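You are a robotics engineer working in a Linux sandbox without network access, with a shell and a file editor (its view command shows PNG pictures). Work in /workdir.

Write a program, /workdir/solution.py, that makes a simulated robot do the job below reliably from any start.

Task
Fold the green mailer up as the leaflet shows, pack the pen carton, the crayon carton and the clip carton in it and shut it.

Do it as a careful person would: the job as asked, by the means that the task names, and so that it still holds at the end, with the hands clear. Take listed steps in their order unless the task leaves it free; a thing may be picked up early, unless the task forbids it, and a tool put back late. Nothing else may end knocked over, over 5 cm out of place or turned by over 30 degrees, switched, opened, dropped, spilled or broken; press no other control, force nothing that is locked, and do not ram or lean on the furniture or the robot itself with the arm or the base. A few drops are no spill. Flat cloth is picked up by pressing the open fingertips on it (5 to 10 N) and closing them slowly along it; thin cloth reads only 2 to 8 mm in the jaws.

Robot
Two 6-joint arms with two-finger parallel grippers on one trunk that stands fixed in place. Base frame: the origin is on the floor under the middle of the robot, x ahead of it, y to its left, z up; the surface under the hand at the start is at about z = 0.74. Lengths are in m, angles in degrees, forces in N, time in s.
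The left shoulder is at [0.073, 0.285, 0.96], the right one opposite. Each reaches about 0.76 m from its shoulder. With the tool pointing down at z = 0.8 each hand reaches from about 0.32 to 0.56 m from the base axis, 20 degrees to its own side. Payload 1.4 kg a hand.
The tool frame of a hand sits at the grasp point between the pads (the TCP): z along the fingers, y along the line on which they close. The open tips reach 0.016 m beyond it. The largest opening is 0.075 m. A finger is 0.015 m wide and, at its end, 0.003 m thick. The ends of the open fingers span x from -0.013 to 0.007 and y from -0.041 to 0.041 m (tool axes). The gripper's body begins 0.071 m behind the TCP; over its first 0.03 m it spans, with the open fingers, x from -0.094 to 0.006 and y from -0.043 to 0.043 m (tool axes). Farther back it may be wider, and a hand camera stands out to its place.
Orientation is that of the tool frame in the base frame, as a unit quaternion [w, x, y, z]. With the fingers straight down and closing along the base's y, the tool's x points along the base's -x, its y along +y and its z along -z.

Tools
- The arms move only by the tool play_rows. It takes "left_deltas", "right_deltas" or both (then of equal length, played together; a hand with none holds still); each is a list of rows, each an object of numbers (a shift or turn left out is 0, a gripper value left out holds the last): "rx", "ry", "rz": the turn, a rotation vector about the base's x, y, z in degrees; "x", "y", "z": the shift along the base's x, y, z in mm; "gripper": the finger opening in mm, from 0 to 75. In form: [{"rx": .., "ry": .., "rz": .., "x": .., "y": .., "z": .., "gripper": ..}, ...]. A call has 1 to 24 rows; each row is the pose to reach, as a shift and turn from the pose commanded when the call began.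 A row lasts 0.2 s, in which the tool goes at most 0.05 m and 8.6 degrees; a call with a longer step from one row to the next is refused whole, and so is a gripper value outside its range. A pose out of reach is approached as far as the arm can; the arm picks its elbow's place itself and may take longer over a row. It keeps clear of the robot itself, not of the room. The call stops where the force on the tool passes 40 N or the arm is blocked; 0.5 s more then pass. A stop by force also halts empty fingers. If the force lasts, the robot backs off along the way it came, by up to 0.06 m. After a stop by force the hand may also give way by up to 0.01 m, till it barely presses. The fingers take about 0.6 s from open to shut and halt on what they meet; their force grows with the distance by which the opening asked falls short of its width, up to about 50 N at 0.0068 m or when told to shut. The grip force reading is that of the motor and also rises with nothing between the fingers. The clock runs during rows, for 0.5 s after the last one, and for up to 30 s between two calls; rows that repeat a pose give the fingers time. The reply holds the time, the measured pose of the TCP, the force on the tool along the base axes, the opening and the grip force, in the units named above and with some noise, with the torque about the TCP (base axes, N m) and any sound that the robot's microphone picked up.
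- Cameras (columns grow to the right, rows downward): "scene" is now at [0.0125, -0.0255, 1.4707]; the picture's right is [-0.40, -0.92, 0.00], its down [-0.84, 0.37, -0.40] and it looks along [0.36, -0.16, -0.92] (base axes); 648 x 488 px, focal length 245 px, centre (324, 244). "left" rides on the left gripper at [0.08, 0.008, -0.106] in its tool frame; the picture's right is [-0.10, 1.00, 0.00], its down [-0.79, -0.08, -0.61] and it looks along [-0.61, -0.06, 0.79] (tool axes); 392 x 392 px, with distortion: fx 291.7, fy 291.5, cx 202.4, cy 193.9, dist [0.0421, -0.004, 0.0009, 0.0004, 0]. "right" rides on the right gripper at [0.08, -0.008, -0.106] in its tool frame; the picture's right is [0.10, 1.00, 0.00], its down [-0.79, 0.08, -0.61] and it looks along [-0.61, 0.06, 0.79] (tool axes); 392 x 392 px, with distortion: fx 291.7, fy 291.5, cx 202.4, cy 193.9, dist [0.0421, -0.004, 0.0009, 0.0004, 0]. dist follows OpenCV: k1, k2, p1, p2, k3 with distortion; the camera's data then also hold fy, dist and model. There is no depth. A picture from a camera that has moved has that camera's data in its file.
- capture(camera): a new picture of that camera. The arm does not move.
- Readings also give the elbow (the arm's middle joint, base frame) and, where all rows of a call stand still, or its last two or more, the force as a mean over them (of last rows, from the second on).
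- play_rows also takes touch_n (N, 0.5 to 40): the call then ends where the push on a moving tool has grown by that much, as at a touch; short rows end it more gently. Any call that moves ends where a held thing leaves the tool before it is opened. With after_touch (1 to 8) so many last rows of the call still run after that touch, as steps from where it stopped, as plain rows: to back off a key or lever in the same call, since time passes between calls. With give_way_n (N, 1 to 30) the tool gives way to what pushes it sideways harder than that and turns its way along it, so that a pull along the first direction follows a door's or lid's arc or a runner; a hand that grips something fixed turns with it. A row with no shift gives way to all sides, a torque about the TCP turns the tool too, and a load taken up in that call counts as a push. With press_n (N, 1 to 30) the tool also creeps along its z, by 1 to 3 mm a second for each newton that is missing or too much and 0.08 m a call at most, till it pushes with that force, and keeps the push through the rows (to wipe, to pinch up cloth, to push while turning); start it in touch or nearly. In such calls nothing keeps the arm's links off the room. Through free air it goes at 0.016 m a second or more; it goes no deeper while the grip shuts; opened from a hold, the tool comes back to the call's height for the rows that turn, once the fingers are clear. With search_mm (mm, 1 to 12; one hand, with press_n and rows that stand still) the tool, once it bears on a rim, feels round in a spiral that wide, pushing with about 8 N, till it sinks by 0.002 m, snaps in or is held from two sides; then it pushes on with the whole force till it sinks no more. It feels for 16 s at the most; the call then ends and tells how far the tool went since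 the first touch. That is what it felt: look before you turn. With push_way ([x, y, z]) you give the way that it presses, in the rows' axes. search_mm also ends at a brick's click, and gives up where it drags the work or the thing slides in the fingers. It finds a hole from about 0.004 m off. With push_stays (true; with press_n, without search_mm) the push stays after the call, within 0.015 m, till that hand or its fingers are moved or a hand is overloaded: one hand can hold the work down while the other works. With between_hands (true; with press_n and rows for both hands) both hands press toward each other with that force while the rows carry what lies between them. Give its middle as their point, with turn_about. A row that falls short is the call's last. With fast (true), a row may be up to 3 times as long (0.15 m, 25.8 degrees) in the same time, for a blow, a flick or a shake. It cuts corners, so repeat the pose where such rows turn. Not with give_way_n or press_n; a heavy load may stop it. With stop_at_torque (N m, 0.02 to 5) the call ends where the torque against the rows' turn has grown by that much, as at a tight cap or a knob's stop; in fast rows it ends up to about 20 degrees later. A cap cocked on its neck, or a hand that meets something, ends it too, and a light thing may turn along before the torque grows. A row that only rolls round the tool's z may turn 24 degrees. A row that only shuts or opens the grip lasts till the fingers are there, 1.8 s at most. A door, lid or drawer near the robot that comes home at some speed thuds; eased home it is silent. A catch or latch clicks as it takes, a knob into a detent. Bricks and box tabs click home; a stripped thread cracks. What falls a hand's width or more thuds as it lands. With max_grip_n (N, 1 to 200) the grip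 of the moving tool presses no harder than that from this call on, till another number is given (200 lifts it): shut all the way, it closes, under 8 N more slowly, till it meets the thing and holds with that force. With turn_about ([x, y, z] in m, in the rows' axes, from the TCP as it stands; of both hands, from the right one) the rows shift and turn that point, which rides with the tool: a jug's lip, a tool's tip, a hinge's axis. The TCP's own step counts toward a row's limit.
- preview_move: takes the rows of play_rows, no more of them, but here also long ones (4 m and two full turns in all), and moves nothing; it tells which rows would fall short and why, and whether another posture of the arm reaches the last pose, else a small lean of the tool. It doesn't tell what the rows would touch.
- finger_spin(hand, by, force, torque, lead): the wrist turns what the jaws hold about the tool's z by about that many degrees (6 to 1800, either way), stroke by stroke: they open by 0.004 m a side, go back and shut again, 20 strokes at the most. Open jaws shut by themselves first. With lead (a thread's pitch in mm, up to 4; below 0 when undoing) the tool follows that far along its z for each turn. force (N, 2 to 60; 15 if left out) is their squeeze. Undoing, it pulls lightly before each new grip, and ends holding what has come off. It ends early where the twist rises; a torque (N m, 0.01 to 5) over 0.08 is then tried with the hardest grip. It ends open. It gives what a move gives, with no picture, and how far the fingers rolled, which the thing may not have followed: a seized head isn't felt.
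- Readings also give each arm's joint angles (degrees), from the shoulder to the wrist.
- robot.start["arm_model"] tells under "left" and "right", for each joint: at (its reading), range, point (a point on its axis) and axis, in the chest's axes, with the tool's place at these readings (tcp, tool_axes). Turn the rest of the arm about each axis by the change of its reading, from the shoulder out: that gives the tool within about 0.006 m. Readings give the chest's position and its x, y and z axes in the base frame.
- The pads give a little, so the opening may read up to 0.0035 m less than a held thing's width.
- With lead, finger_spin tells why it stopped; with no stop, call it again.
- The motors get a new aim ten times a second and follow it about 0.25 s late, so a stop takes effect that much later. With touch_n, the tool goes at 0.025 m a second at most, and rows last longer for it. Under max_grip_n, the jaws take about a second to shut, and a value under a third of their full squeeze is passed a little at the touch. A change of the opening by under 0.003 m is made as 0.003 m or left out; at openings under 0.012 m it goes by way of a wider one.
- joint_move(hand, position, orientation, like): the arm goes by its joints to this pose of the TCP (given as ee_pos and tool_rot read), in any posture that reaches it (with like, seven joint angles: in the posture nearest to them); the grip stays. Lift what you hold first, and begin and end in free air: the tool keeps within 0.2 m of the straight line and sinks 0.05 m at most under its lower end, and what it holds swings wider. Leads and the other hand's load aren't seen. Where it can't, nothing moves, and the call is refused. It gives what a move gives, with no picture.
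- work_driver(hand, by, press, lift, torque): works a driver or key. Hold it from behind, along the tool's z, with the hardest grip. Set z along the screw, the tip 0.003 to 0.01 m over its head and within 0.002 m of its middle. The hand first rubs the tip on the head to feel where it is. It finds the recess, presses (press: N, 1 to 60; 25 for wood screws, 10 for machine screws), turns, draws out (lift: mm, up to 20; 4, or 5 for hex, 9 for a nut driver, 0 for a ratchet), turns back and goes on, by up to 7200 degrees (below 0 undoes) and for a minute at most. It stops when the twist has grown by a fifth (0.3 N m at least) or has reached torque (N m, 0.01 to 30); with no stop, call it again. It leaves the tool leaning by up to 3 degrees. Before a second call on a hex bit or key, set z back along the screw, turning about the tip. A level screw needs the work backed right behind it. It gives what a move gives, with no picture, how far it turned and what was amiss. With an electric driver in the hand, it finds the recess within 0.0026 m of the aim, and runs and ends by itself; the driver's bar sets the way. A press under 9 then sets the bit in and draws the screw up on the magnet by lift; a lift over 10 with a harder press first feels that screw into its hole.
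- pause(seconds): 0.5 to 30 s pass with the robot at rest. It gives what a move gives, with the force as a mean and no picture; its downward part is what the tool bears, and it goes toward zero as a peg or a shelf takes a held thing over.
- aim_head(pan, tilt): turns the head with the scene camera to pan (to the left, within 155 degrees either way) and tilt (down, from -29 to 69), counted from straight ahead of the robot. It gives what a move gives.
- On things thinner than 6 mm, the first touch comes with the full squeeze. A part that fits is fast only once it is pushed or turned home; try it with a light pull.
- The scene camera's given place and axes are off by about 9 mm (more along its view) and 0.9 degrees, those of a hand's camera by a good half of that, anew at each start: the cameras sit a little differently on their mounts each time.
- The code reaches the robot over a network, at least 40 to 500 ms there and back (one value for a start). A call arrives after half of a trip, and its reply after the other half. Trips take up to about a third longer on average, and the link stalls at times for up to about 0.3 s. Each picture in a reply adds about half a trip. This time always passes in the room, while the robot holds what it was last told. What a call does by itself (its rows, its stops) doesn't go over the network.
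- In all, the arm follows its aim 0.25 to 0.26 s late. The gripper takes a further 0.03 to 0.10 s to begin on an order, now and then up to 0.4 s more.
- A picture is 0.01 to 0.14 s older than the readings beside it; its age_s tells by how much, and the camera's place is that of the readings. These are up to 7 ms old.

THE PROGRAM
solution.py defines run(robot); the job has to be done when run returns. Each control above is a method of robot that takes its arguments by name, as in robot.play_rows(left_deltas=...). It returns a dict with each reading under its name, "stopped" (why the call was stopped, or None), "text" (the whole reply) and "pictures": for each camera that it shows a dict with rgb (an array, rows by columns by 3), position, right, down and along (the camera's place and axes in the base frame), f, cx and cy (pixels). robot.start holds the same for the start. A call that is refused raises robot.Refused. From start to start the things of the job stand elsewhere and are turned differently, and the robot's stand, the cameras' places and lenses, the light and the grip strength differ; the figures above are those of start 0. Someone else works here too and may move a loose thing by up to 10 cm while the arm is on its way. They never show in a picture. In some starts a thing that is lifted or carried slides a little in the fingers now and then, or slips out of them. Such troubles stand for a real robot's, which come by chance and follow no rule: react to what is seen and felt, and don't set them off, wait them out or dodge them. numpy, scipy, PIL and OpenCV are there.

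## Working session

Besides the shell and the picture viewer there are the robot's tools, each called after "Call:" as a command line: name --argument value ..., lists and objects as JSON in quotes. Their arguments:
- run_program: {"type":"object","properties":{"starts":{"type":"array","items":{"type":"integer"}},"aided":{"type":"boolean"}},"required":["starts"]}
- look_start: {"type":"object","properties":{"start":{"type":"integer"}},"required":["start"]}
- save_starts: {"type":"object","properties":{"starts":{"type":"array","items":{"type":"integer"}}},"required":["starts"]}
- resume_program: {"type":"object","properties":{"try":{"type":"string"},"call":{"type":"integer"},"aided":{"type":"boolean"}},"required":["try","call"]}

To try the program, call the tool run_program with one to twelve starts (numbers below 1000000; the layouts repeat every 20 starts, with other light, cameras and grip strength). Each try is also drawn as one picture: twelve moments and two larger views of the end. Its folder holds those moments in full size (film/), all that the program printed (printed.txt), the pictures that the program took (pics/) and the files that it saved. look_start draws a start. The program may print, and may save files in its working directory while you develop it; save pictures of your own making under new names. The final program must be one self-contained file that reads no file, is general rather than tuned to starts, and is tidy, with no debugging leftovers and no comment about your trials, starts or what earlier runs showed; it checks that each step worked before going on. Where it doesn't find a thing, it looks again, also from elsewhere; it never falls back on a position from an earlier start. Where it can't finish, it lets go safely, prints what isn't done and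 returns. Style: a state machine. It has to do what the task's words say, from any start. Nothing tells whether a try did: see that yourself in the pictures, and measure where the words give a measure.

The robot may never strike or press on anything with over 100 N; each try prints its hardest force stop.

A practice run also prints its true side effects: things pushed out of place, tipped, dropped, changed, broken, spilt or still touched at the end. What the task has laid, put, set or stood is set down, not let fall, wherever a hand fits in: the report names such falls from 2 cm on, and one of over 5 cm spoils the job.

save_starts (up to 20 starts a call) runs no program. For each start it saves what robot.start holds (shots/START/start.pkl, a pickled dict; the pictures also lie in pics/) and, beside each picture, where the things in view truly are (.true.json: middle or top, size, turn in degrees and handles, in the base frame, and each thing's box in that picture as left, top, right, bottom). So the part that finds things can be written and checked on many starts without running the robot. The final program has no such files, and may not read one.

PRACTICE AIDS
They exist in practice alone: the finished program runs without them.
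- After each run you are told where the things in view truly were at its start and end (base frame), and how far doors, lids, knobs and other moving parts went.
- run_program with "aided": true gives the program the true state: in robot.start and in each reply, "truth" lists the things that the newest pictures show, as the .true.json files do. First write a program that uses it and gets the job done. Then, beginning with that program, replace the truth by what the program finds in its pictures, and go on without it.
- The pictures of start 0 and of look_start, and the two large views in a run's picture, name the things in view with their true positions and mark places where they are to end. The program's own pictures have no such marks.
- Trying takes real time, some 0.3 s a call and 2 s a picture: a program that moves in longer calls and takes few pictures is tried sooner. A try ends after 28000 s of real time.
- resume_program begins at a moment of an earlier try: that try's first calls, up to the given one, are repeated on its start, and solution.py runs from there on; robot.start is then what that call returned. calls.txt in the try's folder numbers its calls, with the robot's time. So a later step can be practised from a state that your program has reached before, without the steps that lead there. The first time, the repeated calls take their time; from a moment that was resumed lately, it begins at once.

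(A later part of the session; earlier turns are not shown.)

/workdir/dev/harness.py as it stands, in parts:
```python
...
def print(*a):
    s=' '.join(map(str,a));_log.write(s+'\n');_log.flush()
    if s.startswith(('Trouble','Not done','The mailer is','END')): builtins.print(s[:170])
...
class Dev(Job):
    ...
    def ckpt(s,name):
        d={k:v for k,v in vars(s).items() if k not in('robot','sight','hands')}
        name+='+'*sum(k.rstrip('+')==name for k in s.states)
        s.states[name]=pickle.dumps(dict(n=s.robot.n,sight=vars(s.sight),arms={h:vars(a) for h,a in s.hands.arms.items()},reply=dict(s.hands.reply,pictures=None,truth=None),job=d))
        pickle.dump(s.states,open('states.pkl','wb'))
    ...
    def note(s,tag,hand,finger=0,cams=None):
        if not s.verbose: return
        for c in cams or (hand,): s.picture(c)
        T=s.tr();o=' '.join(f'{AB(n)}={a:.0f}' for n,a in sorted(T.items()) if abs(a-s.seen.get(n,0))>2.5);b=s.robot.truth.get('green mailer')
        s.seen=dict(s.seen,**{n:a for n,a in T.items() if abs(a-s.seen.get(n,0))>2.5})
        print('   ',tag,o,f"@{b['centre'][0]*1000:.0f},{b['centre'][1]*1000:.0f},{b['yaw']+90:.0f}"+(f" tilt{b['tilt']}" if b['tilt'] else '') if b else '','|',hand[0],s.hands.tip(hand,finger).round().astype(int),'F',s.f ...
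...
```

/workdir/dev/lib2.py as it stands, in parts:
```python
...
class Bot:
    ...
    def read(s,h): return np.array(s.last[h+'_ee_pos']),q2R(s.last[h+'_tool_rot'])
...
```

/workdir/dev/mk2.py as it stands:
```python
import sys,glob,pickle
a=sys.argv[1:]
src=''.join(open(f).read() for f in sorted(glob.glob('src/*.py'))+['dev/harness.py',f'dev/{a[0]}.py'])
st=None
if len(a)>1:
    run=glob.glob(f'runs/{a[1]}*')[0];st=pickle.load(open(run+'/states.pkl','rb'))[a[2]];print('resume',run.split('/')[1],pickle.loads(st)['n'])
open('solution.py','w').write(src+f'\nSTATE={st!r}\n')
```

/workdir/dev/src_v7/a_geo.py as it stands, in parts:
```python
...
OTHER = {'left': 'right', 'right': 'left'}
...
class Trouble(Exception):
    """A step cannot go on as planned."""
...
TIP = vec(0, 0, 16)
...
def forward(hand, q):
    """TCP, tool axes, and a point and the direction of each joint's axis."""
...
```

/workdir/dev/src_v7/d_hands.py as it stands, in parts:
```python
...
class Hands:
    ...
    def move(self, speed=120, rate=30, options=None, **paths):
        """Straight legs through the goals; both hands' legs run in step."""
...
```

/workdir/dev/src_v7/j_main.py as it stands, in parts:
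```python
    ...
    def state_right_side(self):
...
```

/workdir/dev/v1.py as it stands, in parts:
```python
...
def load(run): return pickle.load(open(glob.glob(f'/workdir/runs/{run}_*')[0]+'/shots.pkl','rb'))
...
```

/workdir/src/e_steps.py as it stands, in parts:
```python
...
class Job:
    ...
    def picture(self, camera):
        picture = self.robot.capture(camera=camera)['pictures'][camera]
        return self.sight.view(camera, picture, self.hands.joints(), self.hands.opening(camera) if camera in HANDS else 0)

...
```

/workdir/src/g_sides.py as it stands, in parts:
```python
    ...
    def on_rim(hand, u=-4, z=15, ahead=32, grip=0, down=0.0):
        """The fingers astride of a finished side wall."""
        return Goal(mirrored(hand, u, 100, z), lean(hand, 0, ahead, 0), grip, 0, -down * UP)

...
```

Call:
run_program --starts '[1001,1004,1010]' --aided true

```text
start 1001: the program ran to its end; ended at 937 s after 603 calls; force stops 0; side effects: none; picture: runs/097_start1001/film.png
truly, at the start (base frame, m): green mailer middle [0.28, -0.107, 0.741], turned -89.0 degrees; pen carton middle [0.502, 0.19, 0.748], turned -73.0 degrees; green mailer inside top [0.284, -0.107, 0.743], turned -89.0 degrees; crayon carton middle [0.33, 0.23, 0.748], turned -109.0 degrees; clip carton middle [0.299, -0.44, 0.749], turned -89.0 degrees; green mailer left inner wall middle [0.274, 0.112, 0.741], turned to 0.0 degrees (shut 90.0, open 0.0); green mailer left wall top middle [0.275, 0.073, 0.741], turned to 0.0 degrees (shut 90.0, open 0.0); green mailer left outer wall middle [0.276, 0.033, 0.741], turned to -0.0 degrees (shut 90.0, open 0.0); green mailer right outer wall middle [0.283, -0.247, 0.741], turned to -0.0 degrees (shut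 90.0, open 0.0); green mailer right wall top middle [0.284, -0.287, 0.741], turned to 0.0 degrees (shut 90.0, open 0.0); green mailer right back ear middle [0.375, -0.23, 0.741], turned to 0.0 degrees (shut 90.0, open 0.0); green mailer right inner wall middle [0.285, -0.326, 0.741], turned to 0.0 degrees (shut 90.0, open 0.0); green mailer left front ear middle [0.185, 0.016, 0.741], turned to -0.0 degrees (shut 90.0, open 0.0); green mailer left back ear middle [0.368, 0.021, 0.741], turned to 0.0 degrees (shut 90.0, open 0.0); green mailer right front ear middle [0.191, -0.234, 0.741], turned to -0.0 degrees (shut 90.0, open 0.0); green mailer back wall middle [0.373, -0.104, 0.741], turned to -0.0 degrees (shut 90.0, open 0.0)
truly, at the end (base frame, m): green mailer middle [0.422, -0.086, 0.741], turned -74.0 degrees; green mailer right wall top middle [0.45, -0.182, 0.815], turned to 87.9 degrees (shut 90.0, open 0.0); green mailer right outer wall middle [0.451, -0.185, 0.778], turned to 89.6 degrees (shut 90.0, open 0.0); green mailer left wall top middle [0.394, 0.01, 0.815], turned to 86.5 degrees (shut 90.0, open 0.0); green mailer right lid wing middle [0.45, -0.174, 0.785], turned to 90.6 degrees (shut 90.0, open 0.0); green mailer right inner wall middle [0.449, -0.179, 0.779], turned to 91.6 degrees (shut 90.0, open 0.0); green mailer left outer wall middle [0.393, 0.013, 0.778], turned to 89.7 degrees (shut 90.0, open 0.0); green mailer left inner wall middle [0.395, 0.006, 0.779], turned to 92.9 degrees (shut 90.0, open 0.0); green mailer left lid wing middle [0.399, 0.0, 0.785], turned to 95.0 degrees (shut 90.0, open 0.0); sealed card mailer middle [0.479, -0.499, 0.744], turned -97.0 degrees; green mailer front wall middle [0.367, -0.102, 0.778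], turned to 89.3 degrees (shut 90.0, open 0.0); green mailer lid middle [0.422, -0.086, 0.812], turned to 91.3 degrees (shut 90.0, open 0.0); green mailer back wall middle [0.476, -0.07, 0.778], turned to 91.0 degrees (shut 90.0, open 0.0); yellow t-shirt middle [0.428, 0.529, 0.772], its own corners (two of the hem, then the upper outer ends) [[0.349, 0.525, 0.741], [0.421, 0.533, 0.741], [0.477, 0.431, 0.741], [0.373, 0.606, 0.741]], the middle of its top edge [0.512, 0.507, 0.745], 21% lying open
truly, parts that move: green mailer left inner wall turns from 90 (shut) to 0 (open) degrees: 0 at the start, 0 to 111.1 on the way, 92.9 at the end; green mailer left wall top turns from 90 (shut) to 0 (open) degrees: 0 at the start, -0.1 to 98.9 on the way, 86.5 at the end; green mailer left outer wall turns from 90 (shut) to 0 (open) degrees: -0 at the start, -0 to 90.5 on the way, 89.7 at the end; green mailer right outer wall turns from 90 (shut) to 0 (open) degrees: -0 at the start, -0 to 90.7 on the way, 89.6 at the end; green mailer right wall top turns from 90 (shut) to 0 (open) degrees: 0 at the start, 0 to 98.5 on the way, 87.9 at the end; green mailer right back ear turns from 90 (shut) to 0 (open) degrees: 0 at the start, -0.9 to 172 on the way, 89.6 at the end; green mailer right inner wall turns from 90 (shut) to 0 (open) degrees: 0 at the start, 0 to 110.5 on the way, 91.6 at the end; green mailer left front ear turns from 90 (shut) to 0 (open) degrees: -0 at the start, -48 to 172 on the way, 89.5 at the end
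Trouble in "shut": the lid stands at only 87 degrees
Trouble in "first flaps": the lid is not between the fingers
Trouble in "first flaps": the lid is not between the fingers
The mailer is folded, packed and shut.
END 603 bw=91 fw=89 liw=93 llw=95 low=90 lwt=86 lid=91 rfe=90 riw=92 rlw=91 row=90 rwt=88 @422,-86,16

start 1004: the program ran to its end; ended at 969 s after 701 calls; force stops 0; side effects: none; picture: runs/097_start1004/film.png
truly, at the start (base frame, m): green mailer middle [0.368, 0.064, 0.741], turned -85.0 degrees; pen carton middle [0.608, 0.336, 0.748], turned -65.0 degrees; green mailer inside top [0.372, 0.064, 0.743], turned -85.0 degrees; crayon carton middle [0.433, 0.381, 0.748], turned -100.0 degrees; clip carton middle [0.434, -0.289, 0.749], turned -73.0 degrees; green mailer right front ear middle [0.289, -0.069, 0.741], turned to -0.0 degrees (shut 90.0, open 0.0); green mailer front wall middle [0.276, 0.055, 0.741], turned to 0.0 degrees (shut 90.0, open 0.0); green mailer right outer wall middle [0.381, -0.076, 0.741], turned to -0.0 degrees (shut 90.0, open 0.0); green mailer right wall top middle [0.385, -0.115, 0.741], turned to 0.0 degrees (shut 90.0, open 0.0); green mailer right inner wall middle [0.389, -0.154, 0.741], turned to 0.0 degrees (shut 90.0, open 0.0); green mailer left wall top middle [0.351, 0.243, 0.741], turned to 0.0 degrees (shut 90.0, open 0.0); green mailer left inner wall middle [0.347, 0.282, 0.741], turned to 0.0 degrees (shut 90.0, open 0.0); green mailer left outer wall middle [0.355, 0.203, 0.741], turned to -0.0 degrees (shut 90.0, open 0.0); green mailer left front ear middle [0.265, 0.18, 0.741], turned to -0.0 degrees (shut 90.0, open 0.0); green mailer right back ear middle [0.471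, -0.052, 0.741], turned to 0.0 degrees (shut 90.0, open 0.0); green mailer back wall middle [0.461, 0.073, 0.741], turned to -0.0 degrees (shut 90.0, open 0.0)
truly, at the end (base frame, m): green mailer left wall top middle [0.361, 0.025, 0.815], turned to 84.6 degrees (shut 90.0, open 0.0); green mailer left back ear middle [0.391, 0.031, 0.776], turned to 90.0 degrees (shut 90.0, open 0.0); green mailer left lid wing middle [0.364, 0.018, 0.785], turned to 90.1 degrees (shut 90.0, open 0.0); green mailer left outer wall middle [0.36, 0.029, 0.778], turned to 89.7 degrees (shut 90.0, open 0.0); green mailer left inner wall middle [0.361, 0.022, 0.779], turned to 94.8 degrees (shut 90.0, open 0.0); green mailer back wall middle [0.435, -0.062, 0.778], turned to 91.0 degrees (shut 90.0, open 0.0); green mailer lid middle [0.381, -0.073, 0.812], turned to 91.3 degrees (shut 90.0, open 0.0); green mailer right wall top middle [0.4, -0.171, 0.815], turned to 87.8 degrees (shut 90.0, open 0.0); green mailer tuck flap middle [0.327, -0.083, 0.777], turned to 88.3 degrees (shut 90.0, open 0.0); green mailer right outer wall middle [0.401, -0.174, 0.778], turned to 89.6 degrees (shut 90.0, open 0.0); green mailer front wall middle [0.325, -0.084, 0.778], turned to 89.3 degrees (shut 90.0, open 0.0); green mailer right lid wing middle [0.4, -0.163, 0.785], turned to 89.2 degrees (shut 90.0, open 0.0); green mailer right inner wall middle [0.399, -0.167, 0.779], turned to 91.7 degrees (shut 90.0, open 0.0); sealed card mailer middle [0.616, -0.351, 0.744], turned -96.0 degrees; mailer leaflet middle [0.897, 0.039, 0.873], turned -95.0 degrees
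truly, parts that move: green mailer right front ear turns from 90 (shut) to 0 (open) degrees: -0 at the start, -64.3 to 172 on the way, 89.6 at the end; green mailer front wall turns from 90 (shut) to 0 (open) degrees: 0 at the start, 0 to 157.3 on the way, 89.3 at the end; green mailer right outer wall turns from 90 (shut) to 0 (open) degrees: -0 at the start, -0.9 to 90.6 on the way, 89.6 at the end; green mailer right wall top turns from 90 (shut) to 0 (open) degrees: 0 at the start, 0 to 98.9 on the way, 87.8 at the end; green mailer right inner wall turns from 90 (shut) to 0 (open) degrees: 0 at the start, 0 to 110 on the way, 91.7 at the end; green mailer left wall top turns from 90 (shut) to 0 (open) degrees: 0 at the start, 0 to 98.8 on the way, 84.6 at the end; green mailer left inner wall turns from 90 (shut) to 0 (open) degrees: 0 at the start, 0 to 109.6 on the way, 94.8 at the end; green mailer left outer wall turns from 90 (shut) to 0 (open) degrees: -0 at the start, -0.1 to 90.5 on the way, 89.7 at the end
Trouble in "ears": the left front ear will not come between the fingers
Trouble in "pack": the carton is not between the fingers
Trouble in "shut": the lid stands at only 86 degrees
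Trouble in "first flaps": the lid is not between the fingers
Trouble in "first flaps": the lid is not between the fingers
END of patience
END 701 bw=91 fw=89 lbe=90 liw=95 llw=90 low=90 lwt=85 lid=91 riw=92 rlw=89 row=90 rwt=88 tf=88 @380,-73,11

start 1010: the program ran to its end; ended at 956 s after 660 calls; force stops 1, the hardest at 40 N; side effects: pen mailer is still touched; picture: runs/097_start1010/film.png
truly, at the start (base frame, m): green mailer middle [0.284, -0.033, 0.741], turned -88.0 degrees; pen carton middle [0.463, 0.249, 0.748], turned -119.0 degrees; green mailer inside top [0.288, -0.033, 0.743], turned -88.0 degrees; crayon carton middle [0.335, 0.29, 0.748], turned -90.0 degrees; clip carton middle [0.304, -0.386, 0.749], turned -87.0 degrees; green mailer front wall middle [0.191, -0.037, 0.741], turned to 0.0 degrees (shut 90.0, open 0.0); green mailer right outer wall middle [0.289, -0.173, 0.741], turned to -0.0 degrees (shut 90.0, open 0.0); green mailer right front ear middle [0.197, -0.162, 0.741], turned to -0.0 degrees (shut 90.0, open 0.0); green mailer left outer wall middle [0.279, 0.106, 0.741], turned to -0.0 degrees (shut 90.0, open 0.0); green mailer back wall middle [0.377, -0.03, 0.741], turned to -0.0 degrees (shut 90.0, open 0.0); green mailer left wall top middle [0.277, 0.146, 0.741], turned to 0.0 degrees (shut 90.0, open 0.0); green mailer right wall top middle [0.291, -0.213, 0.741], turned to 0.0 degrees (shut 90.0, open 0.0); green mailer left front ear middle [0.188, 0.088, 0.741], turned to -0.0 degrees (shut 90.0, open 0.0); green mailer right back ear middle [0.38, -0.155, 0.741], turned to 0.0 degrees (shut 90.0, open 0.0); green mailer left inner wall middle [0.276, 0.185, 0.741], turned to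 0.0 degrees (shut 90.0, open 0.0); green mailer left back ear middle [0.371, 0.095, 0.741], turned to 0.0 degrees (shut 90.0, open 0.0)
truly, at the end (base frame, m): green mailer middle [0.394, -0.032, 0.741], turned -81.0 degrees; pen carton middle [0.53, 0.159, 0.748], turned -88.0 degrees; green mailer inside top [0.398, -0.032, 0.743], turned -81.0 degrees; crayon carton middle [0.329, 0.308, 0.748], turned -91.0 degrees; clip carton middle [0.304, -0.386, 0.749], turned -87.0 degrees; green mailer back wall middle [0.469, -0.02, 0.773], turned to 59.1 degrees (shut 90.0, open 0.0); green mailer right front ear middle [0.377, -0.131, 0.778], turned to 103.4 degrees (shut 90.0, open 0.0); green mailer front wall middle [0.337, -0.042, 0.778], turned to 87.1 degrees (shut 90.0, open 0.0); green mailer left back ear middle [0.432, 0.069, 0.784], turned to 103.4 degrees (shut 90.0, open 0.0); green mailer left front ear middle [0.346, 0.056, 0.778], turned to 101.1 degrees (shut 90.0, open 0.0); green mailer right outer wall middle [0.417, -0.169, 0.75], turned to 14.1 degrees (shut 90.0, open 0.0); green mailer right back ear middle [0.463, -0.117, 0.784], turned to 103.2 degrees (shut 90.0, open 0.0); green mailer right inner wall middle [0.423, -0.203, 0.802], turned to 14.8 degrees (shut 90.0, open 0.0); green mailer left outer wall middle [0.371, 0.106, 0.742], turned to 0.2 degrees (shut 90.0, open 0.0); green mailer lid middle [0.522, -0.011, 0.847], turned to -8.5 degrees (shut 90.0, open 0.0); green mailer left wall top middle [0.365, 0.145, 0.742], turned to 0.0 degrees (shut 90.0, open 0.0)
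truly, parts that move: green mailer front wall turns from 90 (shut) to 0 (open) degrees: 0 at the start, 0 to 153.4 on the way, 87.1 at the end; green mailer right outer wall turns from 90 (shut) to 0 (open) degrees: -0 at the start, -1.4 to 96.1 on the way, 14.1 at the end; green mailer right front ear turns from 90 (shut) to 0 (open) degrees: -0 at the start, -51.5 to 172 on the way, 103.4 at the end; green mailer left outer wall turns from 90 (shut) to 0 (open) degrees: -0 at the start, -0.1 to 3 on the way, 0.2 at the end; green mailer back wall turns from 90 (shut) to 0 (open) degrees: -0 at the start, -0.2 to 135.6 on the way, 59.1 at the end; green mailer left wall top turns from 90 (shut) to 0 (open) degrees: 0 at the start, -0.1 to 0.2 on the way, 0 at the end; green mailer right wall top turns from 90 (shut) to 0 (open) degrees: 0 at the start, 0 to 121.4 on the way, 65.4 at the end; green mailer left front ear turns from 90 (shut) to 0 (open) degrees: -0 at the start, -51.5 to 172 on the way, 101.1 at the end
Trouble in "ears": the left front ear will not come between the fingers
Trouble in "right side": the tabs of the right wall have not clicked
Trouble in "ears": the right front ear will not come between the fingers
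Trouble in "right side": the right outer wall stands at only 2 degrees
Trouble in "front wall": a move was broken off: stopped in row 3 (left hand): the force on the tool passed its limit at 40 N (the readings are from after the stop); the c
END of patience
END 660 bw=59 fw=87 lbe=103 lfe=101 lid=-8 rbe=103 rfe=103 riw=15 row=14 rwt=65 @394,-32,9
```

```bash
cd /workdir; for s in 1001 1004 1010; do echo == $s; sed -n '/^## ears/,$p' runs/097_start$s/log.txt | grep -E "^##|Trouble|lfe|lbe|rbe" | cut -c1-130 | head -34; done
```

```text
== 1001
## ears 191
    in lfe=94 @385,-28,2 | l [-23 100  48] F [ 0 -3 -2] g64
    round lfe=145 @385,-28,2 | l [-47  71  46] F [-1  0  0] g56
    pinched lfe=172 @385,-27,1 | l [-65  76  51] F [ 0  1 -6] g6
  L state_ears lfe=97 @365,-31,1 d-18,-5,-1 0.92
    gripped bw=83 lbe=-4 @384,-27,2 | l [63 84 50] F [ 1 -1 -6] g3
  L state_ears lbe=-2 rfe=104 @363,-29,-1 d-18,-4,-1 0.93
    in lbe=2 rbe=91 @377,-24,-2 | r [  22 -103   45] F [0 3 0] g64
    round rbe=162 @377,-24,-2 | r [ 41 -74  47] F [1 2 0] g56
    pinched lbe=-1 rbe=172 @381,-27,0 | r [ 57 -77  47] F [ 1 -3 -4] g6
    in bw=86 lbe=86 @379,-32,2 | l [ 24 103  45] F [ 0 -2 -1] g64
    round lbe=160 @380,-32,1 | l [42 74 47] F [ 2 -2  0] g56
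    pinched lbe=172 @387,-33,0 | l [60 76 51] F [ 1  2 -4] g5
  L state_ears rbe=104 @369,-37,-1 d-19,-4,-1 0.94
## right side 263
    140 rbe=93 rfe=93 riw=49 rwt=98 @409,-23,3 | r [ -6 -59  28] F [-1 -1  0] g50
    180 rbe=90 rfe=90 riw=110 rwt=70 @410,-24,3 | r [ -4 -94  15] F [ 4  1 -6] g9
  L state_right_side lbe=104 @390,-31,1 d-19,-6,-1 0.82
## left side 301
    140 lbe=94 lfe=94 liw=48 lwt=99 @403,-84,0 | l [-5 60 28] F [-1  1 -1] g49
    172 lbe=90 lfe=90 liw=108 lwt=70 @405,-83,0 | l [-2 88 16] F [ 2  0 -5] g18
## pack 342
## pack 356
## pack 378
## pack 399
## pack 422
## first flaps 426
## last flap 477
## shut 500
Trouble in "shut": the lid stands at only 87 degrees
    bw=91 fw=89 lfe=90 liw=92 llw=95 low=90 lwt=87 lid=91 rfe=90 riw=92 rlw=91 row=90 rwt=88 tf=88 @406,-29,14
## recover 534
## first flaps 547
Trouble in "first flaps": the lid is not between the fingers
== 1004
## ears 170
    in lfe=26 @362,68,3 | l [-23  99  48] F [ 0 -2 -2] g64
    pinched lfe=8 @363,67,3 | l [-64  76  54] F [ 0  2 -8] g3
  L fold_ear lfe=18 @367,63,2 d4,-4,-1 0.88
    in lfe=28 @360,68,5 | l [-24 100  48] F [ 0 -2 -1] g64
    pinched lfe=8 @363,67,3 | l [-63  79  53] F [  0   0 -10] g3
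  L fold_ear lfe=19 @367,63,2 d4,-4,-1 0.88
    in lfe=32 @361,68,4 | l [-24  98  49] F [0 0 0] g64
    pinched lfe=11 @362,68,3 | l [-62  77  54] F [ 0  2 -7] g3
  L fold_ear lfe=23 @367,63,3 d5,-5,-0 0.88
Trouble in "ears": the left front ear will not come between the fingers
    fw=83 lfe=23 rfe=172 @362,68,3
## recover 235
## ears 254
    in lfe=32 @361,65,4 | l [-23  98  50] F [ 0 -1  0] g64
    pinched lfe=10 @362,64,3 | l [-64  76  53] F [ 0  3 -5] g3
  L fold_ear lfe=22 @367,59,2 d5,-5,-1 0.90
    in lfe=31 @360,65,4 | l [-25  97  50] F [0 0 0] g64
    pinched lfe=13 @362,64,3 | l [-63  76  54] F [ 0  1 -9] g3
  L fold_ear lfe=22 @366,60,3 d4,-4,-0 0.88
    in lfe=96 @360,65,4 | l [-24 100  48] F [ 0 -2 -1] g64
    round lfe=152 @360,65,4 | l [-47  71  45] F [-1 -1 -1] g56
    pinched lfe=172 @358,66,3 | l [-63  75  52] F [-1  5 -4] g6
  L state_ears lfe=96 @360,62,3 d4,-5,-1 0.93
    in rbe=87 @355,66,0 | r [  22 -104   45] F [0 3 0] g64
    round rbe=162 @355,65,1 | r [ 43 -75  46] F [ 1  3 -1] g56
    pinched rbe=172 rlw=13 @359,63,3 | r [ 58 -78  49] F [ 1 -2 -3] g6
    in lbe=86 @357,59,5 | l [ 26 103  53] F [ 1 -4 -2] g64
    round lbe=147 @358,59,4 | l [41 74 49] F [ 2 -3 -1] g56
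    pinched lbe=172 @360,60,4 | l [59 76 50] F [ 1  3 -5] g5
  L state_ears rbe=104 @364,56,3 d4,-5,-0 0.93
## right side 354
    140 rbe=94 rfe=94 riw=47 rwt=99 @380,74,3 | r [ -4 -59  29] F [-1 -1  0] g48
    180 rbe=90 rfe=90 riw=110 rwt=70 @380,74,3 | r [ -3 -94  16] F [ 2  1 -5] g8
== 1010
## ears 174
    in lfe=28 @366,-22,4 | l [-23  96  52] F [ 1 -3 -3] g64
    pinched lfe=10 @369,-23,2 | l [-65  73  54] F [ 0  3 -5] g2
  L fold_ear lfe=21 @369,-31,2 d0,-8,-0 0.77
    in lfe=30 @366,-22,4 | l [-24  93  50] F [0 1 1] g64
    pinched lfe=13 @369,-23,3 | l [-64  76  55] F [ 1  1 -7] g2
  L fold_ear lfe=22 @369,-31,2 d0,-8,-1 0.77
    in lfe=32 @366,-22,4 | l [-24  94  52] F [ 0  0 -1] g64
    pinched lfe=16 @369,-23,3 | l [-64  74  56] F [ 1 -1 -9] g2
  L fold_ear lfe=23 @369,-31,2 d-0,-8,-1 0.77
Trouble in "ears": the left front ear will not come between the fingers
    fw=83 lfe=23 rfe=172 row=2 @369,-23,3
## recover 239
## ears 258
    in lfe=32 @366,-26,3 | l [-23  95  52] F [ 0 -1 -1] g64
    pinched lfe=10 @368,-27,2 | l [-66  75  52] F [ 0  2 -7] g2
  L fold_ear lfe=23 @368,-35,1 d-0,-8,-1 0.80
    in lfe=98 @366,-27,3 | l [-23  99  48] F [ 0 -3 -2] g64
    round lfe=148 @366,-26,3 | l [-46  71  46] F [-1 -3 -3] g56
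    pinched lfe=172 @368,-27,2 | l [-62  78  52] F [ 0  0 -7] g6
  L state_ears lfe=97 @367,-34,2 d0,-7,-1 0.85
    gripped bw=83 lbe=-4 @369,-27,2 | l [66 84 58] F [ 1 -3 -7] g2
    in bw=86 lbe=4 llw=3 rbe=28 @358,-24,-5 | r [  36 -112   47] F [-1  7 -2] g64
    round rbe=12 @356,-23,-5 tilt1 | r [ 52 -76  51] F [-1  3  0] g56
  L fold_ear rbe=17 row=0 @352,-36,-5 d0,-6,-0 0.91 tilt1
    in rbe=32 rwt=0 @356,-31,-3 | r [  22 -101   47] F [0 1 0] g63
    round lbe=-0 rbe=23 @356,-31,-3 | r [ 43 -73  49] F [ 1  2 -1] g56
    pinched rbe=1 @357,-31,-3 tilt1 | r [ 67 -80  50] F [ 0 -1 -5] g2
  L fold_ear rbe=16 @356,-38,-4 d0,-7,-1 0.93
    in rbe=92 @358,-31,-2 | r [  21 -103   46] F [1 3 0] g64
    round bw=83 rbe=146 @358,-31,-2 | r [ 42 -74  48] F [ 2  3 -1] g56
    pinched rbe=172 @357,-31,-2 | r [ 60 -77  48] F [-1 -4 -4] g6
    in lbe=86 @355,-34,-1 | l [ 23 103  47] F [ 1 -3 -1] g64
    round lbe=162 @355,-34,-1 | l [43 74 48] F [ 2 -2  0] g56
```

```bash
cd /workdir; sed -n '/^## right side/,/^## ears/p' runs/097_start1010/log.txt | cut -c1-150 | head -32; echo; sed -n '/^## pack/,/^## first/p' runs/097_start1004/log.txt | cut -c1-150 | head -60
```

```text
## right side 372
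  L state_right_side bw=80 @378,-36,-1 d-1,-8,-1 0.80 tilt3
    rocked bw=76 low=3 @387,-22,0 tilt6 | r [ -10 -270   13] F [ 1  2 -1] g0
    under row=9 rwt=5 @392,-21,1 tilt3 | r [  -2 -236   25] F [1 1 1] g0
    up bw=79 row=90 @392,-21,0 tilt2 | r [  -6 -101  107] F [ 1  2 -1] g25
  L look_at_side bw=90 rlw=11 @392,-30,-1 d0,-9,-1 0.90
  L fold_side riw=12 rwt=68 @392,-31,-1 d0,-10,-1 0.84
    95 rwt=89 @392,-21,0 | r [ -8 -52  73] F [ 1  0 -3] g59
    115 riw=33 rwt=83 @393,-21,0 | r [ -2 -45  56] F [ 0 -1 -2] g59
    140 rbe=94 rfe=92 riw=51 rwt=97 @393,-21,0 | r [ -3 -60  27] F [-1 -1  1] g48
    160 rbe=90 riw=64 @393,-21,0 | r [ -3 -74  15] F [ 1 -1 -5] g32
    172 riw=97 rwt=74 @393,-22,0 | r [ -3 -85  15] F [ 3  0 -7] g19
    180 fw=86 riw=111 rwt=69 @393,-21,0 | r [ -3 -94  15] F [ 3  1 -7] g9
    wiggled rfe=90 @393,-22,0 | r [ -5 -98  14] F [ 0  0 -6] g8
    wiggled  @393,-22,0 | r [ -4 -98  14] F [-1 -1 -5] g9
    wiggled  @392,-22,0 | r [ -5 -98  14] F [ 0 -1 -6] g9
Trouble in "right side": the tabs of the right wall have not clicked
   at ['state_right_side', 'latch']
    bw=90 fw=86 lbe=172 lfe=96 rbe=90 rfe=90 riw=110 row=90 rwt=70 @392,-22,0
## recover 411
  L state_recover low=0 rbe=90~105 rfe=90~105 riw=110~10 @392,-33,-1 d-0,-10,-1 0.85
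  L inspect rbe=90~105 rfe=90~105 riw=110~34 @392,-33,-1 d-0,-10,-1 0.90
## ears 431
## right side 596
  L state_right_side bw=83 riw=15~34 row=12~99 @387,-37,3 d0,-8,-0 0.67
    rocked bw=80 rwt=66 @396,-26,5 tilt3 | r [  -9 -269   15] F [0 1 0] g0
    under  @397,-24,6 | r [  -3 -232   29] F [0 1 0] g0
    up  @397,-25,5 | r [  -6 -100  110] F [ 1  2 -1] g24
  L look_at_side bw=88 riw=15~6 row=12~2 @397,-35,5 d-0,-9,-0 0.81
Trouble in "right side": the right outer wall stands at only 2 degrees
   at ['state_right_side', 'look_at_side', 'require']
    bw=88 lbe=172 lfe=101 lid=-9 rbe=103 rfe=103 riw=15 rlw=12 row=12 @397,-26,5

## pack 433
  L seek liw=95~90 lwt=84~90 @365,32,0 d4,-4,-1 0.87
  carton pen [615.3 327.3 748. ] 115.8379227250925 [150.  45.  16.] False
  close [606.8 322.8 748. ] 113.77980389005049
    gripped  @361,36,1 | l [255 289  18] F [ 0  0 -4] g0
Trouble in "pack": the carton is not between the fingers
   at ['state_pack', 'pack', 'pick_up', 'require_carton']
    bw=89 lbe=90 lfe=90 liw=95 low=90 lwt=84 lid=-11 rlw=13 rwt=88 @361,36,1
## recover 447
  L state_recover liw=95~90 lwt=84~90 @364,32,0 d3,-4,-1 0.80
  L inspect liw=95~90 lwt=84~90 @365,32,0 d4,-4,-1 0.81
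## pack 464
  L seek liw=95~90 lwt=84~90 @365,32,0 d4,-4,-1 0.87
  carton pen [634.5 327.8 748. ] 114.25657802705706 [150.  45.  16.] True
    drawn  @361,36,1 | l [170 291  18] F [-2 -1 -1] g0
## pack 473
  L seek liw=95~90 lwt=84~90 @365,32,0 d4,-4,-1 0.87
  carton pen [537.9 324.1 748. ] 115.25139638993805 [150.  45.  16.] False
  close [542.5 324.2 748. ] 113.96926914046907
    gripped  @361,36,1 | l [178 292   2] F [ 0  0 -1] g45
    beside  @361,36,1 | l [-27 237  30] F [ 0 -1  4] g45
    down lid=-13 @361,36,1 | l [1 0 6] F [ 0  0 -3] g45
  inside pen 5894 [-20.8 -78.5  26.   73.1]
## pack 495
  L seek liw=95~90 lwt=84~90 @364,31,0 d3,-5,-1 0.82
  carton crayon [438.6 384.1 748. ] 102.3822735594886 [95. 52. 16.] False
  close [440.3 385.7 748. ] 102.05434643127431
    gripped  @361,36,1 | l [ 74 355   2] F [0 0 0] g51
    beside  @361,36,1 | l [-27 236  32] F [ 0 -1  3] g51
    down  @361,36,1 | l [ 2  0 28] F [ 1  0 -6] g51
  inside crayon 5043 [-24.4 -50.6  29.1  47.4]
## pack 516
  L seek liw=95~90 lwt=84~90 @365,31,0 d4,-5,-1 0.82
  carton clip [ 432.6 -292.7  749. ] 103.5196739661371 [62. 40. 18.] False
  close [ 431.3 -295.6  749. ] 105.45443287103869
    gripped  @361,36,1 | r [  62 -328    1] F [0 0 0] g39
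    beside  @361,36,1 | r [ -25 -234   31] F [0 0 1] g39
    down  @361,36,1 | r [-1 -2 37] F [ 0  0 -3] g39
  inside clip 3040 [-18.6 -36.5  21.9  29.8]
## pack 537
  L inspect liw=95~90 lwt=84~90 @364,31,0 d3,-5,-1 0.79
## first flaps 541
```

```bash
cd /workdir; sed -n '/^## first flaps/,$p' runs/097_start1001/log.txt | cut -c1-140 | head -64
```

```text
## first flaps 426
  L approach  @362,-77,-2 d-20,-4,-1 0.83
    gripped fw=89 @401,-31,-2 | l [ 68  80 130] F [ 0  0 -4] g2
  L grip_lid  @383,-36,-3 d-18,-5,-1 0.82
    rolled tf=94 @402,-30,-2 | r [ 38 -65 187] F [ 2  3 -4] g2
  L bend_tuck tf=48 @384,-35,-2 d-19,-5,-0 0.82
      a72/64+0.0 tf=77 @401,-29,-2 | r [ 24 -22 209] F [-1 -1  1] g50
      a93/90+-1.5 tf=97 @401,-29,-3 | r [ 19 -22 190] F [ 0  0 -2] g50
      a111/111+-2.0 tf=115 @401,-29,-3 | r [ 21 -23 173] F [ 1  0 -3] g50
      a121/124+-2.0 tf=127 @401,-29,-3 | r [ 24 -24 165] F [ 2  1 -3] g50
  L press_tuck tf=66~62 @382,-34,-4 d-19,-5,-1 0.83
    in rlw=90 @400,-29,-3 | r [ 11 -94 142] F [-1  1  0] g72
    round rlw=145 @400,-29,-3 | r [ 37 -61 141] F [ 0  1 -1] g56
    pinched rlw=164 rwt=88 @399,-28,-3 | r [ 55 -59 133] F [-2 -1 -1] g14
  L fold_wing rlw=91 tf=66~62 @380,-33,-4 d-19,-5,-1 0.85
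    regrip tf=61 @400,-29,-2 | r [ 44 -66 204] F [ 1  2 -6] g2
  L leave_lid tf=62~57 @382,-35,-4 d-19,-6,-1 0.80
## last flap 477
    in llw=93 @394,-27,-2 | l [ 14  96 144] F [ 1 -3  0] g72
    round llw=156 tf=64 @394,-28,-1 | l [ 41  63 142] F [ 1 -2 -1] g57
    pinched llw=170 @394,-28,-1 | l [ 55  61 132] F [ 1 -1 -1] g13
  L fold_wing llw=96 tf=64~59 @376,-33,-2 d-18,-5,-1 0.84
    tipped lid=29 tf=59 @392,-33,1 tilt3 | r [-37 -64 180] F [ 1  2 -6] g3
  L inspect lid=12 tf=65 @370,-40,-1 d-19,-5,-1 0.76
## shut 500
  L tuck_in lid=20 tf=85~81 @370,-39,-1 d-19,-4,-1 0.71
  L tuck_in tf=100~95 @370,-39,-1 d-19,-4,-1 0.72
  L tuck_in tf=114~107 @370,-39,-1 d-19,-4,-1 0.73
  L tuck_in lid=28 @372,-39,0 d-18,-4,-1 0.82
  L tuck_in lid=36~31 @372,-38,3 d-19,-4,-1 0.82
  L tuck_in lid=45 @374,-36,6 d-19,-3,-1 0.77
  L tuck_in llw=95~99 lid=55~50 @377,-36,8 d-20,-4,-1 0.75
  L tuck_in llw=95~99 lid=65 tf=106~115 @387,-35,13 d-19,-6,-1 0.69
  L tuck_in llw=95~99 lid=74 tf=103 @387,-35,13 d-19,-6,-1 0.68
  L press_lid llw=95~99 lid=88~83 tf=92~96 @387,-34,13 d-19,-5,-1 0.76
  L press_lid llw=95~99 lid=91 tf=88 @387,-35,13 d-19,-6,-1 0.86
  L inspect llw=95~99 lid=91~87 @387,-35,13 d-19,-6,-1 0.92
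Trouble in "shut": the lid stands at only 87 degrees
   at ['state_shut', 'require']
    bw=91 fw=89 lfe=90 liw=92 llw=95 low=90 lwt=87 lid=91 rfe=90 riw=92 rlw=91 row=90 rwt=88 tf=88 @406,-29,14
## recover 534
  L state_recover lid=91~87 @387,-35,13 d-19,-6,-1 0.92
  L inspect llw=95~79 lid=91~87 rlw=91~62 @387,-35,13 d-19,-6,-1 0.92
## first flaps 547
  L approach lid=91~87 rlw=91~61 @387,-34,13 d-19,-5,-1 0.90
    gripped lwt=87 @413,-56,15 | l [ 67  86 112] F [0 0 0] g0
Trouble in "first flaps": the lid is not between the fingers
   at ['state_first_flaps', 'grip_lid', 'require_card']
    bw=91 fw=89 lbe=90 liw=93 llw=95 low=90 lwt=87 lid=91 riw=92 rlw=91 row=90 rwt=88 tf=88 @413,-56,15
## recover 558
  L state_recover llw=95~79 lid=91~87 rlw=91~60 @394,-62,14 d-19,-6,-1 0.91
  L inspect lid=91~87 rlw=91~60 @394,-62,14 d-19,-6,-1 0.92
## first flaps 575
  L approach lid=91~88 rlw=91~60 @394,-62,14 d-19,-6,-1 0.86
    gripped  @422,-86,16 | l [ 67  85 111] F [1 0 0] g0
Trouble in "first flaps": the lid is not between the fingers
   at ['state_first_flaps', 'grip_lid', 'require_card']
    bw=91 fw=89 liw=93 llw=95 low=90 lwt=86 lid=91 riw=92 rlw=91 row=90 rwt=88 tf=88 @422,-86,16
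## recover 586
  L state_recover llw=95~79 lid=91~87 rlw=91~58 @402,-92,15 d-20,-6,-1 0.91
  L inspect llw=95~79 lid=91~87 rlw=91~78 @402,-92,15 d-20,-6,-1 0.92
The mailer is folded, packed and shut.
END 603 bw=91 fw=89 liw=93 llw=95 low=90 lwt=86 lid=91 rfe=90 riw=92 rlw=91 row=90 rwt=88 @422,-86,16
```

```bash
cd /workdir; for r in 097_start1001 097_start1004 095_start1012; do grep -E -A5 "^    180 " runs/$r/log.txt | grep -vE "^  L|^##" | cut -c1-150; done; python3 - <<'E'
import pickle,numpy as np
S=pickle.load(open('runs/097_start1004/shots.pkl','rb'))
for s in S:
    if 430<s['n']<470:
        for t in s['truth'] or []:
            if t['name']=='pen carton': print(s['n'],s['name'],t['centre'],t['yaw'],t.get('tilt'))
E
sed -n '436,447p' runs/097_start1004/calls.txt | cut -c1-200
```

```text
    180 rbe=90 rfe=90 riw=110 rwt=70 @410,-24,3 | r [ -4 -94  15] F [ 4  1 -6] g9
  !! 292 {'heard': 'click, click'}
    wiggled riw=90 rwt=90 @409,-25,2 | r [ -7 -97  13] F [-1 -1 -4] g9
    seated  @409,-25,2 | r [   3 -100   17] F [  7   1 -13] g16
--
    180 liw=111 @405,-84,-1 | l [-2 94 16] F [ 2 -1 -5] g8
  !! 330 {'heard': 'click, click'}
    wiggled liw=95 lwt=85 @405,-84,-1 | l [-3 98 14] F [-1  1 -2] g9
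    seated liw=91 lwt=89 @405,-83,-1 | l [ 7 99 19] F [ 3 -1 -8] g16
    180 rbe=90 rfe=90 riw=110 rwt=70 @380,74,3 | r [ -3 -94  16] F [ 2  1 -5] g8
  !! 384 {'heard': 'click, click'}
    wiggled riw=98 rwt=83 @380,74,3 | r [ -5 -97  12] F [ 0 -1 -5] g9
    seated riw=91 rwt=90 @380,73,3 | r [  5 -98  16] F [  4   0 -10] g16
--
    180 lbe=90 lfe=90 liw=110 lwt=70 @384,11,0 | l [-3 93 15] F [ 2  0 -5] g8
  !! 421 {'heard': 'click, click'}
    wiggled liw=96 lwt=84 @384,11,0 | l [-4 98 13] F [-1  1 -5] g9
    seated  @384,11,0 | l [ 2 99 16] F [  6   0 -17] g17
431 scene [0.608, 0.336, 0.748] -65.0 0
432 left [0.608, 0.336, 0.748] -65.0 0
433 right [0.608, 0.336, 0.748] -65.0 0
435 scene [0.608, 0.336, 0.748] -65.0 0
436 scene [0.608, 0.336, 0.748] -65.0 0
440 left [0.608, 0.336, 0.748] -65.0 0
444 scene [0.627, 0.338, 0.748] -65.0 0
445 scene [0.627, 0.338, 0.748] -65.0 0
446 left [0.627, 0.338, 0.748] -65.0 0
447 right [0.627, 0.338, 0.748] -65.0 0
455 scene [0.627, 0.338, 0.748] -65.0 0
456 left [0.627, 0.338, 0.748] -65.0 0
457 right [0.627, 0.338, 0.748] -65.0 0
458 scene [0.627, 0.338, 0.748] -65.0 0
459 left [0.627, 0.338, 0.748] -65.0 0
460 right [0.627, 0.338, 0.748] -65.0 0
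462 scene [0.627, 0.338, 0.748] -65.0 0
463 left [0.627, 0.338, 0.748] -65.0 0
464 right [0.627, 0.338, 0.748] -65.0 0
466 scene [0.627, 0.338, 0.748] -65.0 0
467 scene [0.627, 0.338, 0.748] -65.0 0
436 570.1 s capture
437 574.0 s play_rows
438 577.4 s play_rows
439 578.3 s play_rows
440 578.4 s capture
441 580.7 s play_rows
442 582.5 s play_rows
443 588.0 s play_rows
444 588.0 s capture
445 588.2 s capture
446 588.4 s capture
447 588.5 s capturegrep: runs/095_start1012/log.txt: No such file or directory
```

```bash
cd /workdir; python3 - <<'E'
import pickle,numpy as np,cv2
exec(open('dev/base.py').read())
S=pickle.load(open('runs/097_start1004/shots.pkl','rb'))
ims=[]
for s in S:
    if s['n'] in (440,446):
        q=s['joints']['left'];off=s['x'][6:12];p,R=forward('left',q+off)[:2]
        print(s['n'],np.degrees(q).round(),(p+R@TIP).round(),R.round(2).T.tolist())
        ims.append(cv2.resize(np.array(s['pic']['rgb'])[...,::-1],(520,520)))
cv2.imwrite('v/a.png',np.hstack(ims))
E
cat dev/base.py
```

```text
440 [ -6.  69.  26.  83.  91. 111.] [617. 309. 846.] [[0.43, -0.9, 0.03], [-0.9, -0.43, -0.1], [0.11, 0.02, -0.99]]
446 [ -8.  64.  56.  52.  89. 107.] [618. 322. 758.] [[0.39, -0.92, 0.07], [-0.9, -0.4, -0.17], [0.18, 0.0, -0.98]]
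import glob,pickle
exec(''.join(open(f).read() for f in sorted(glob.glob('/workdir/src/*.py'))))
np.set_printoptions(precision=1,suppress=True,linewidth=170)
def ik(hand,tip,R,pose=(350,-30),q=None):
    q,m,_=inverse(hand,vec(*pose,740)+tip-R@TIP,R,np.radians([20,35,85,60,90,0]) if q is None else q)
    P=forward(hand,q)[2]
    return q,f'q={np.degrees(q).round()} miss={m:.0f} J4at={P[3].round()} J5at={P[4].round()}'
def frame(z,x):
    z=unit(vec(*z));x=vec(*x);x=unit(x-z*(x@z));return np.c_[x,np.cross(z,x),z]
```

View /workdir/v/a.png

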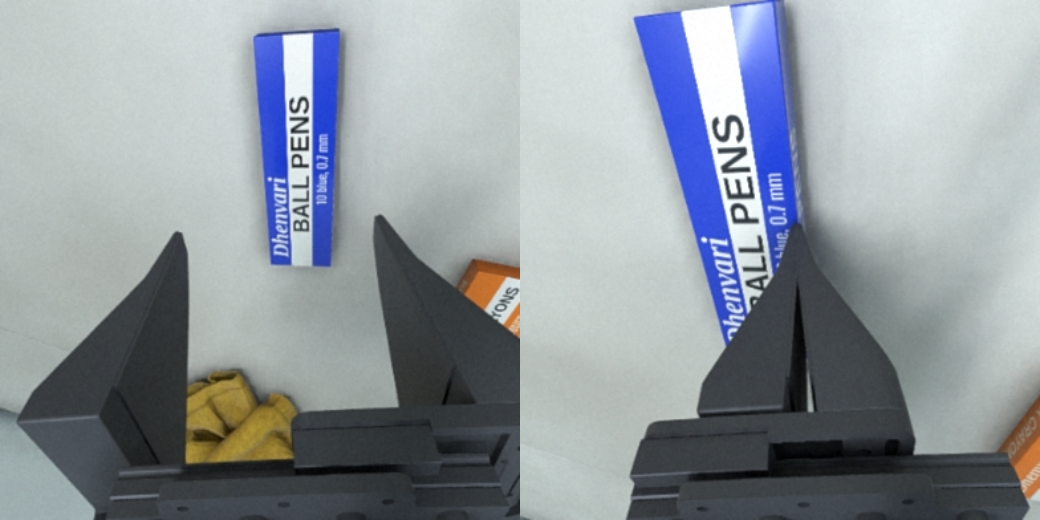

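```bash
cd /workdir; cat > dev/x1.py <<'E'
def job(j):
    def latch(hand):
        j.ckpt('prelatch')
        H=j.hands
        H.move(**{hand: [j.on_rim(hand, down=5)] * 4}, options={'max_grip_n': 4})
        for u,z,a,d in ((8,13,38,8),(-10,13,28,8),(10,12,42,10),(10,9,44,12),(-4,13,32,8),(14,8,48,12),(-4,13,32,8)):
            H.move(**{hand: j.on_rim(hand,u,z,a,down=d)},speed=40,rate=15)
            j.note(f'{u},{z},{a}',hand,0,('scene',))
        j.picture(hand);j.picture(OTHER[hand])
        raise Trouble('stop')
    j.latch=latch
    j.state_right_side()
E
python3 dev/mk2.py x1 097_start1010 'right side'
```

```text
resume 097_start1010 372
```

Call:
resume_program --try "097_start1010" --call 372 --aided true

```text
start 1010: the program crashed; ended at 557 s after 28 calls; force stops 0; side effects: pen mailer back is still touched; pen mailer left back ear is still touched; pen mailer right side is still touched; pen mailer right inner is still touched; pen mailer left dust is still touched; pk pens is still touched; picture: runs/098_start1010/film.png
truly, at the start (base frame, m): green mailer middle [0.284, -0.033, 0.741], turned -88.0 degrees; pen carton middle [0.463, 0.249, 0.748], turned -119.0 degrees; green mailer inside top [0.288, -0.033, 0.743], turned -88.0 degrees; crayon carton middle [0.335, 0.29, 0.748], turned -90.0 degrees; clip carton middle [0.304, -0.386, 0.749], turned -87.0 degrees; green mailer front wall middle [0.191, -0.037, 0.741], turned to 0.0 degrees (shut 90.0, open 0.0); green mailer right outer wall middle [0.289, -0.173, 0.741], turned to -0.0 degrees (shut 90.0, open 0.0); green mailer right front ear middle [0.197, -0.162, 0.741], turned to -0.0 degrees (shut 90.0, open 0.0); green mailer left outer wall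 middle [0.279, 0.106, 0.741], turned to -0.0 degrees (shut 90.0, open 0.0); green mailer back wall middle [0.377, -0.03, 0.741], turned to -0.0 degrees (shut 90.0, open 0.0); green mailer left wall top middle [0.277, 0.146, 0.741], turned to 0.0 degrees (shut 90.0, open 0.0); green mailer right wall top middle [0.291, -0.213, 0.741], turned to 0.0 degrees (shut 90.0, open 0.0); green mailer left front ear middle [0.188, 0.088, 0.741], turned to -0.0 degrees (shut 90.0, open 0.0); green mailer right back ear middle [0.38, -0.155, 0.741], turned to 0.0 degrees (shut 90.0, open 0.0); green mailer left inner wall middle [0.276, 0.185, 0.741], turned to 0.0 degrees (shut 90.0, open 0.0); green mailer left back ear middle [0.371, 0.095, 0.741], turned to 0.0 degrees (shut 90.0, open 0.0)
truly, at the end (base frame, m): green mailer middle [0.392, -0.022, 0.742], turned -90.0 degrees; pen carton middle [0.495, 0.147, 0.748], turned -109.0 degrees; green mailer inside top [0.396, -0.022, 0.744], turned -90.0 degrees; crayon carton middle [0.335, 0.29, 0.748], turned -90.0 degrees; clip carton middle [0.304, -0.386, 0.749], turned -87.0 degrees; green mailer right outer wall middle [0.393, -0.125, 0.778], turned to 90.2 degrees (shut 90.0, open 0.0); green mailer right inner wall middle [0.393, -0.119, 0.78], turned to 98.9 degrees (shut 90.0, open 0.0); green mailer right front ear middle [0.36, -0.122, 0.777], turned to 89.7 degrees (shut 90.0, open 0.0); green mailer left back ear middle [0.445, 0.053, 0.778], turned to 172.0 degrees (shut 90.0, open 0.0); green mailer right back ear middle [0.424, -0.122, 0.776], turned to 89.7 degrees (shut 90.0, open 0.0); green mailer right wall top middle [0.393, -0.122, 0.815], turned to 81.5 degrees (shut 90.0, open 0.0); green mailer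 left lid wing middle [0.456, 0.097, 0.869], turned to -0.6 degrees (shut 90.0, open 0.0); green mailer left front ear middle [0.359, 0.075, 0.778], turned to 96.5 degrees (shut 90.0, open 0.0); green mailer back wall middle [0.448, -0.022, 0.779], turned to 90.4 degrees (shut 90.0, open 0.0); green mailer left outer wall middle [0.391, 0.118, 0.743], turned to 0.5 degrees (shut 90.0, open 0.0); green mailer front wall middle [0.334, -0.022, 0.778], turned to 88.0 degrees (shut 90.0, open 0.0)
truly, parts that move: green mailer front wall turns from 90 (shut) to 0 (open) degrees: 0 at the start, 0 to 153.4 on the way, 88 at the end; green mailer right outer wall turns from 90 (shut) to 0 (open) degrees: -0 at the start, -0.5 to 90.7 on the way, 90.2 at the end; green mailer right front ear turns from 90 (shut) to 0 (open) degrees: -0 at the start, -51.5 to 172 on the way, 89.7 at the end; green mailer left outer wall turns from 90 (shut) to 0 (open) degrees: -0 at the start, -0 to 3 on the way, 0.5 at the end; green mailer back wall turns from 90 (shut) to 0 (open) degrees: -0 at the start, -0.2 to 135.6 on the way, 90.4 at the end; green mailer left wall top turns from 90 (shut) to 0 (open) degrees: 0 at the start, -0.1 to 0.3 on the way, 0.3 at the end; green mailer right wall top turns from 90 (shut) to 0 (open) degrees: 0 at the start, -0.2 to 97.5 on the way, 81.5 at the end; green mailer left front ear turns from 90 (shut) to 0 (open) degrees: -0 at the start, -51.5 to 172 on the way, 96.5 at the end
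END 400 bw=90 fw=88 lbe=172 lfe=96 rbe=90 rfe=90 riw=99 row=90 rwt=82 @392,-22,0
Traceback (most recent call last):
  File "solution.py", line 2053, in run
    try: job(j)
         ~~~^^^
  File "solution.py", line 2074, in job
    j.state_right_side()
    ~~~~~~~~~~~~~~~~~~^^
  File "solution.py", line 1874, in state_right_side
    self.latch('right')
    ~~~~~~~~~~^^^^^^^^^
  File "solution.py", line 2065, in latch
    j.ckpt('prelatch')
    ~~~~~~^^^^^^^^^^^^
  File "solution.py", line 2011, in ckpt
    s.states[name]=pickle.dumps(dict(n=s.robot.n,sight=vars(s.sight),arms={h:vars(a) for h,a in s.hands.arms.items()},reply=dict(s.hands.reply,pictures=None,truth=None),job=d))
                   ~~~~~~~~~~~~^^^^^^^^^^^^^^^^^^^^^^^^^^^^^^^^^^^^^^^^^^^^^^^^^^^^^^^^^^^^^^^^^^^^^^^^^^^^^^^^^^^^^^^^^^^^^^^^^^^^^^^^^^^^^^^^^^^^^^^^^^^^^^^^^^^^^^^^^^^^^^^^^
AttributeError: Can't get local object 'job.<locals>.latch'
```

```bash
cd /workdir; tail -9 runs/098_start1010/log.txt | cut -c1-150; sed -i "s/if k not in('robot','sight','hands')}/if k not in('robot','sight','hands') and not callable(v)}/" dev/harness.py; python3 dev/mk2.py x1 097_start1010 'right side'
```

```text
  L fold_side riw=13 rwt=65 @391,-31,-1 d0,-10,-1 0.83
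    95 rwt=89 @392,-21,0 | r [ -9 -51  72] F [ 0  0 -2] g59
    115 rfe=101 riw=33 rwt=83 @392,-21,0 | r [ -4 -46  57] F [ 1  0 -4] g59
    140 rbe=92 rfe=91 riw=51 rwt=97 @392,-21,0 | r [ -4 -60  27] F [-1 -1  1] g49
    160 rbe=90 riw=65 @392,-21,0 | r [ -4 -74  15] F [ 1 -1 -4] g32
  !! 396 {'heard': 'click, click', 'stopped in row 4 (right hand)': 'the held thing left the tool; the commanded pose is now the measured one'}
    172 fw=88 riw=99 rwt=81 @392,-21,0 | r [ -6 -92  11] F [ 1  0 -4] g18
    180  @392,-22,0 | r [ -6 -93  12] F [ 2  1 -4] g8
END 400 bw=90 fw=88 lbe=172 lfe=96 rbe=90 rfe=90 riw=99 row=90 rwt=82 @392,-22,0
resume 097_start1010 372
```

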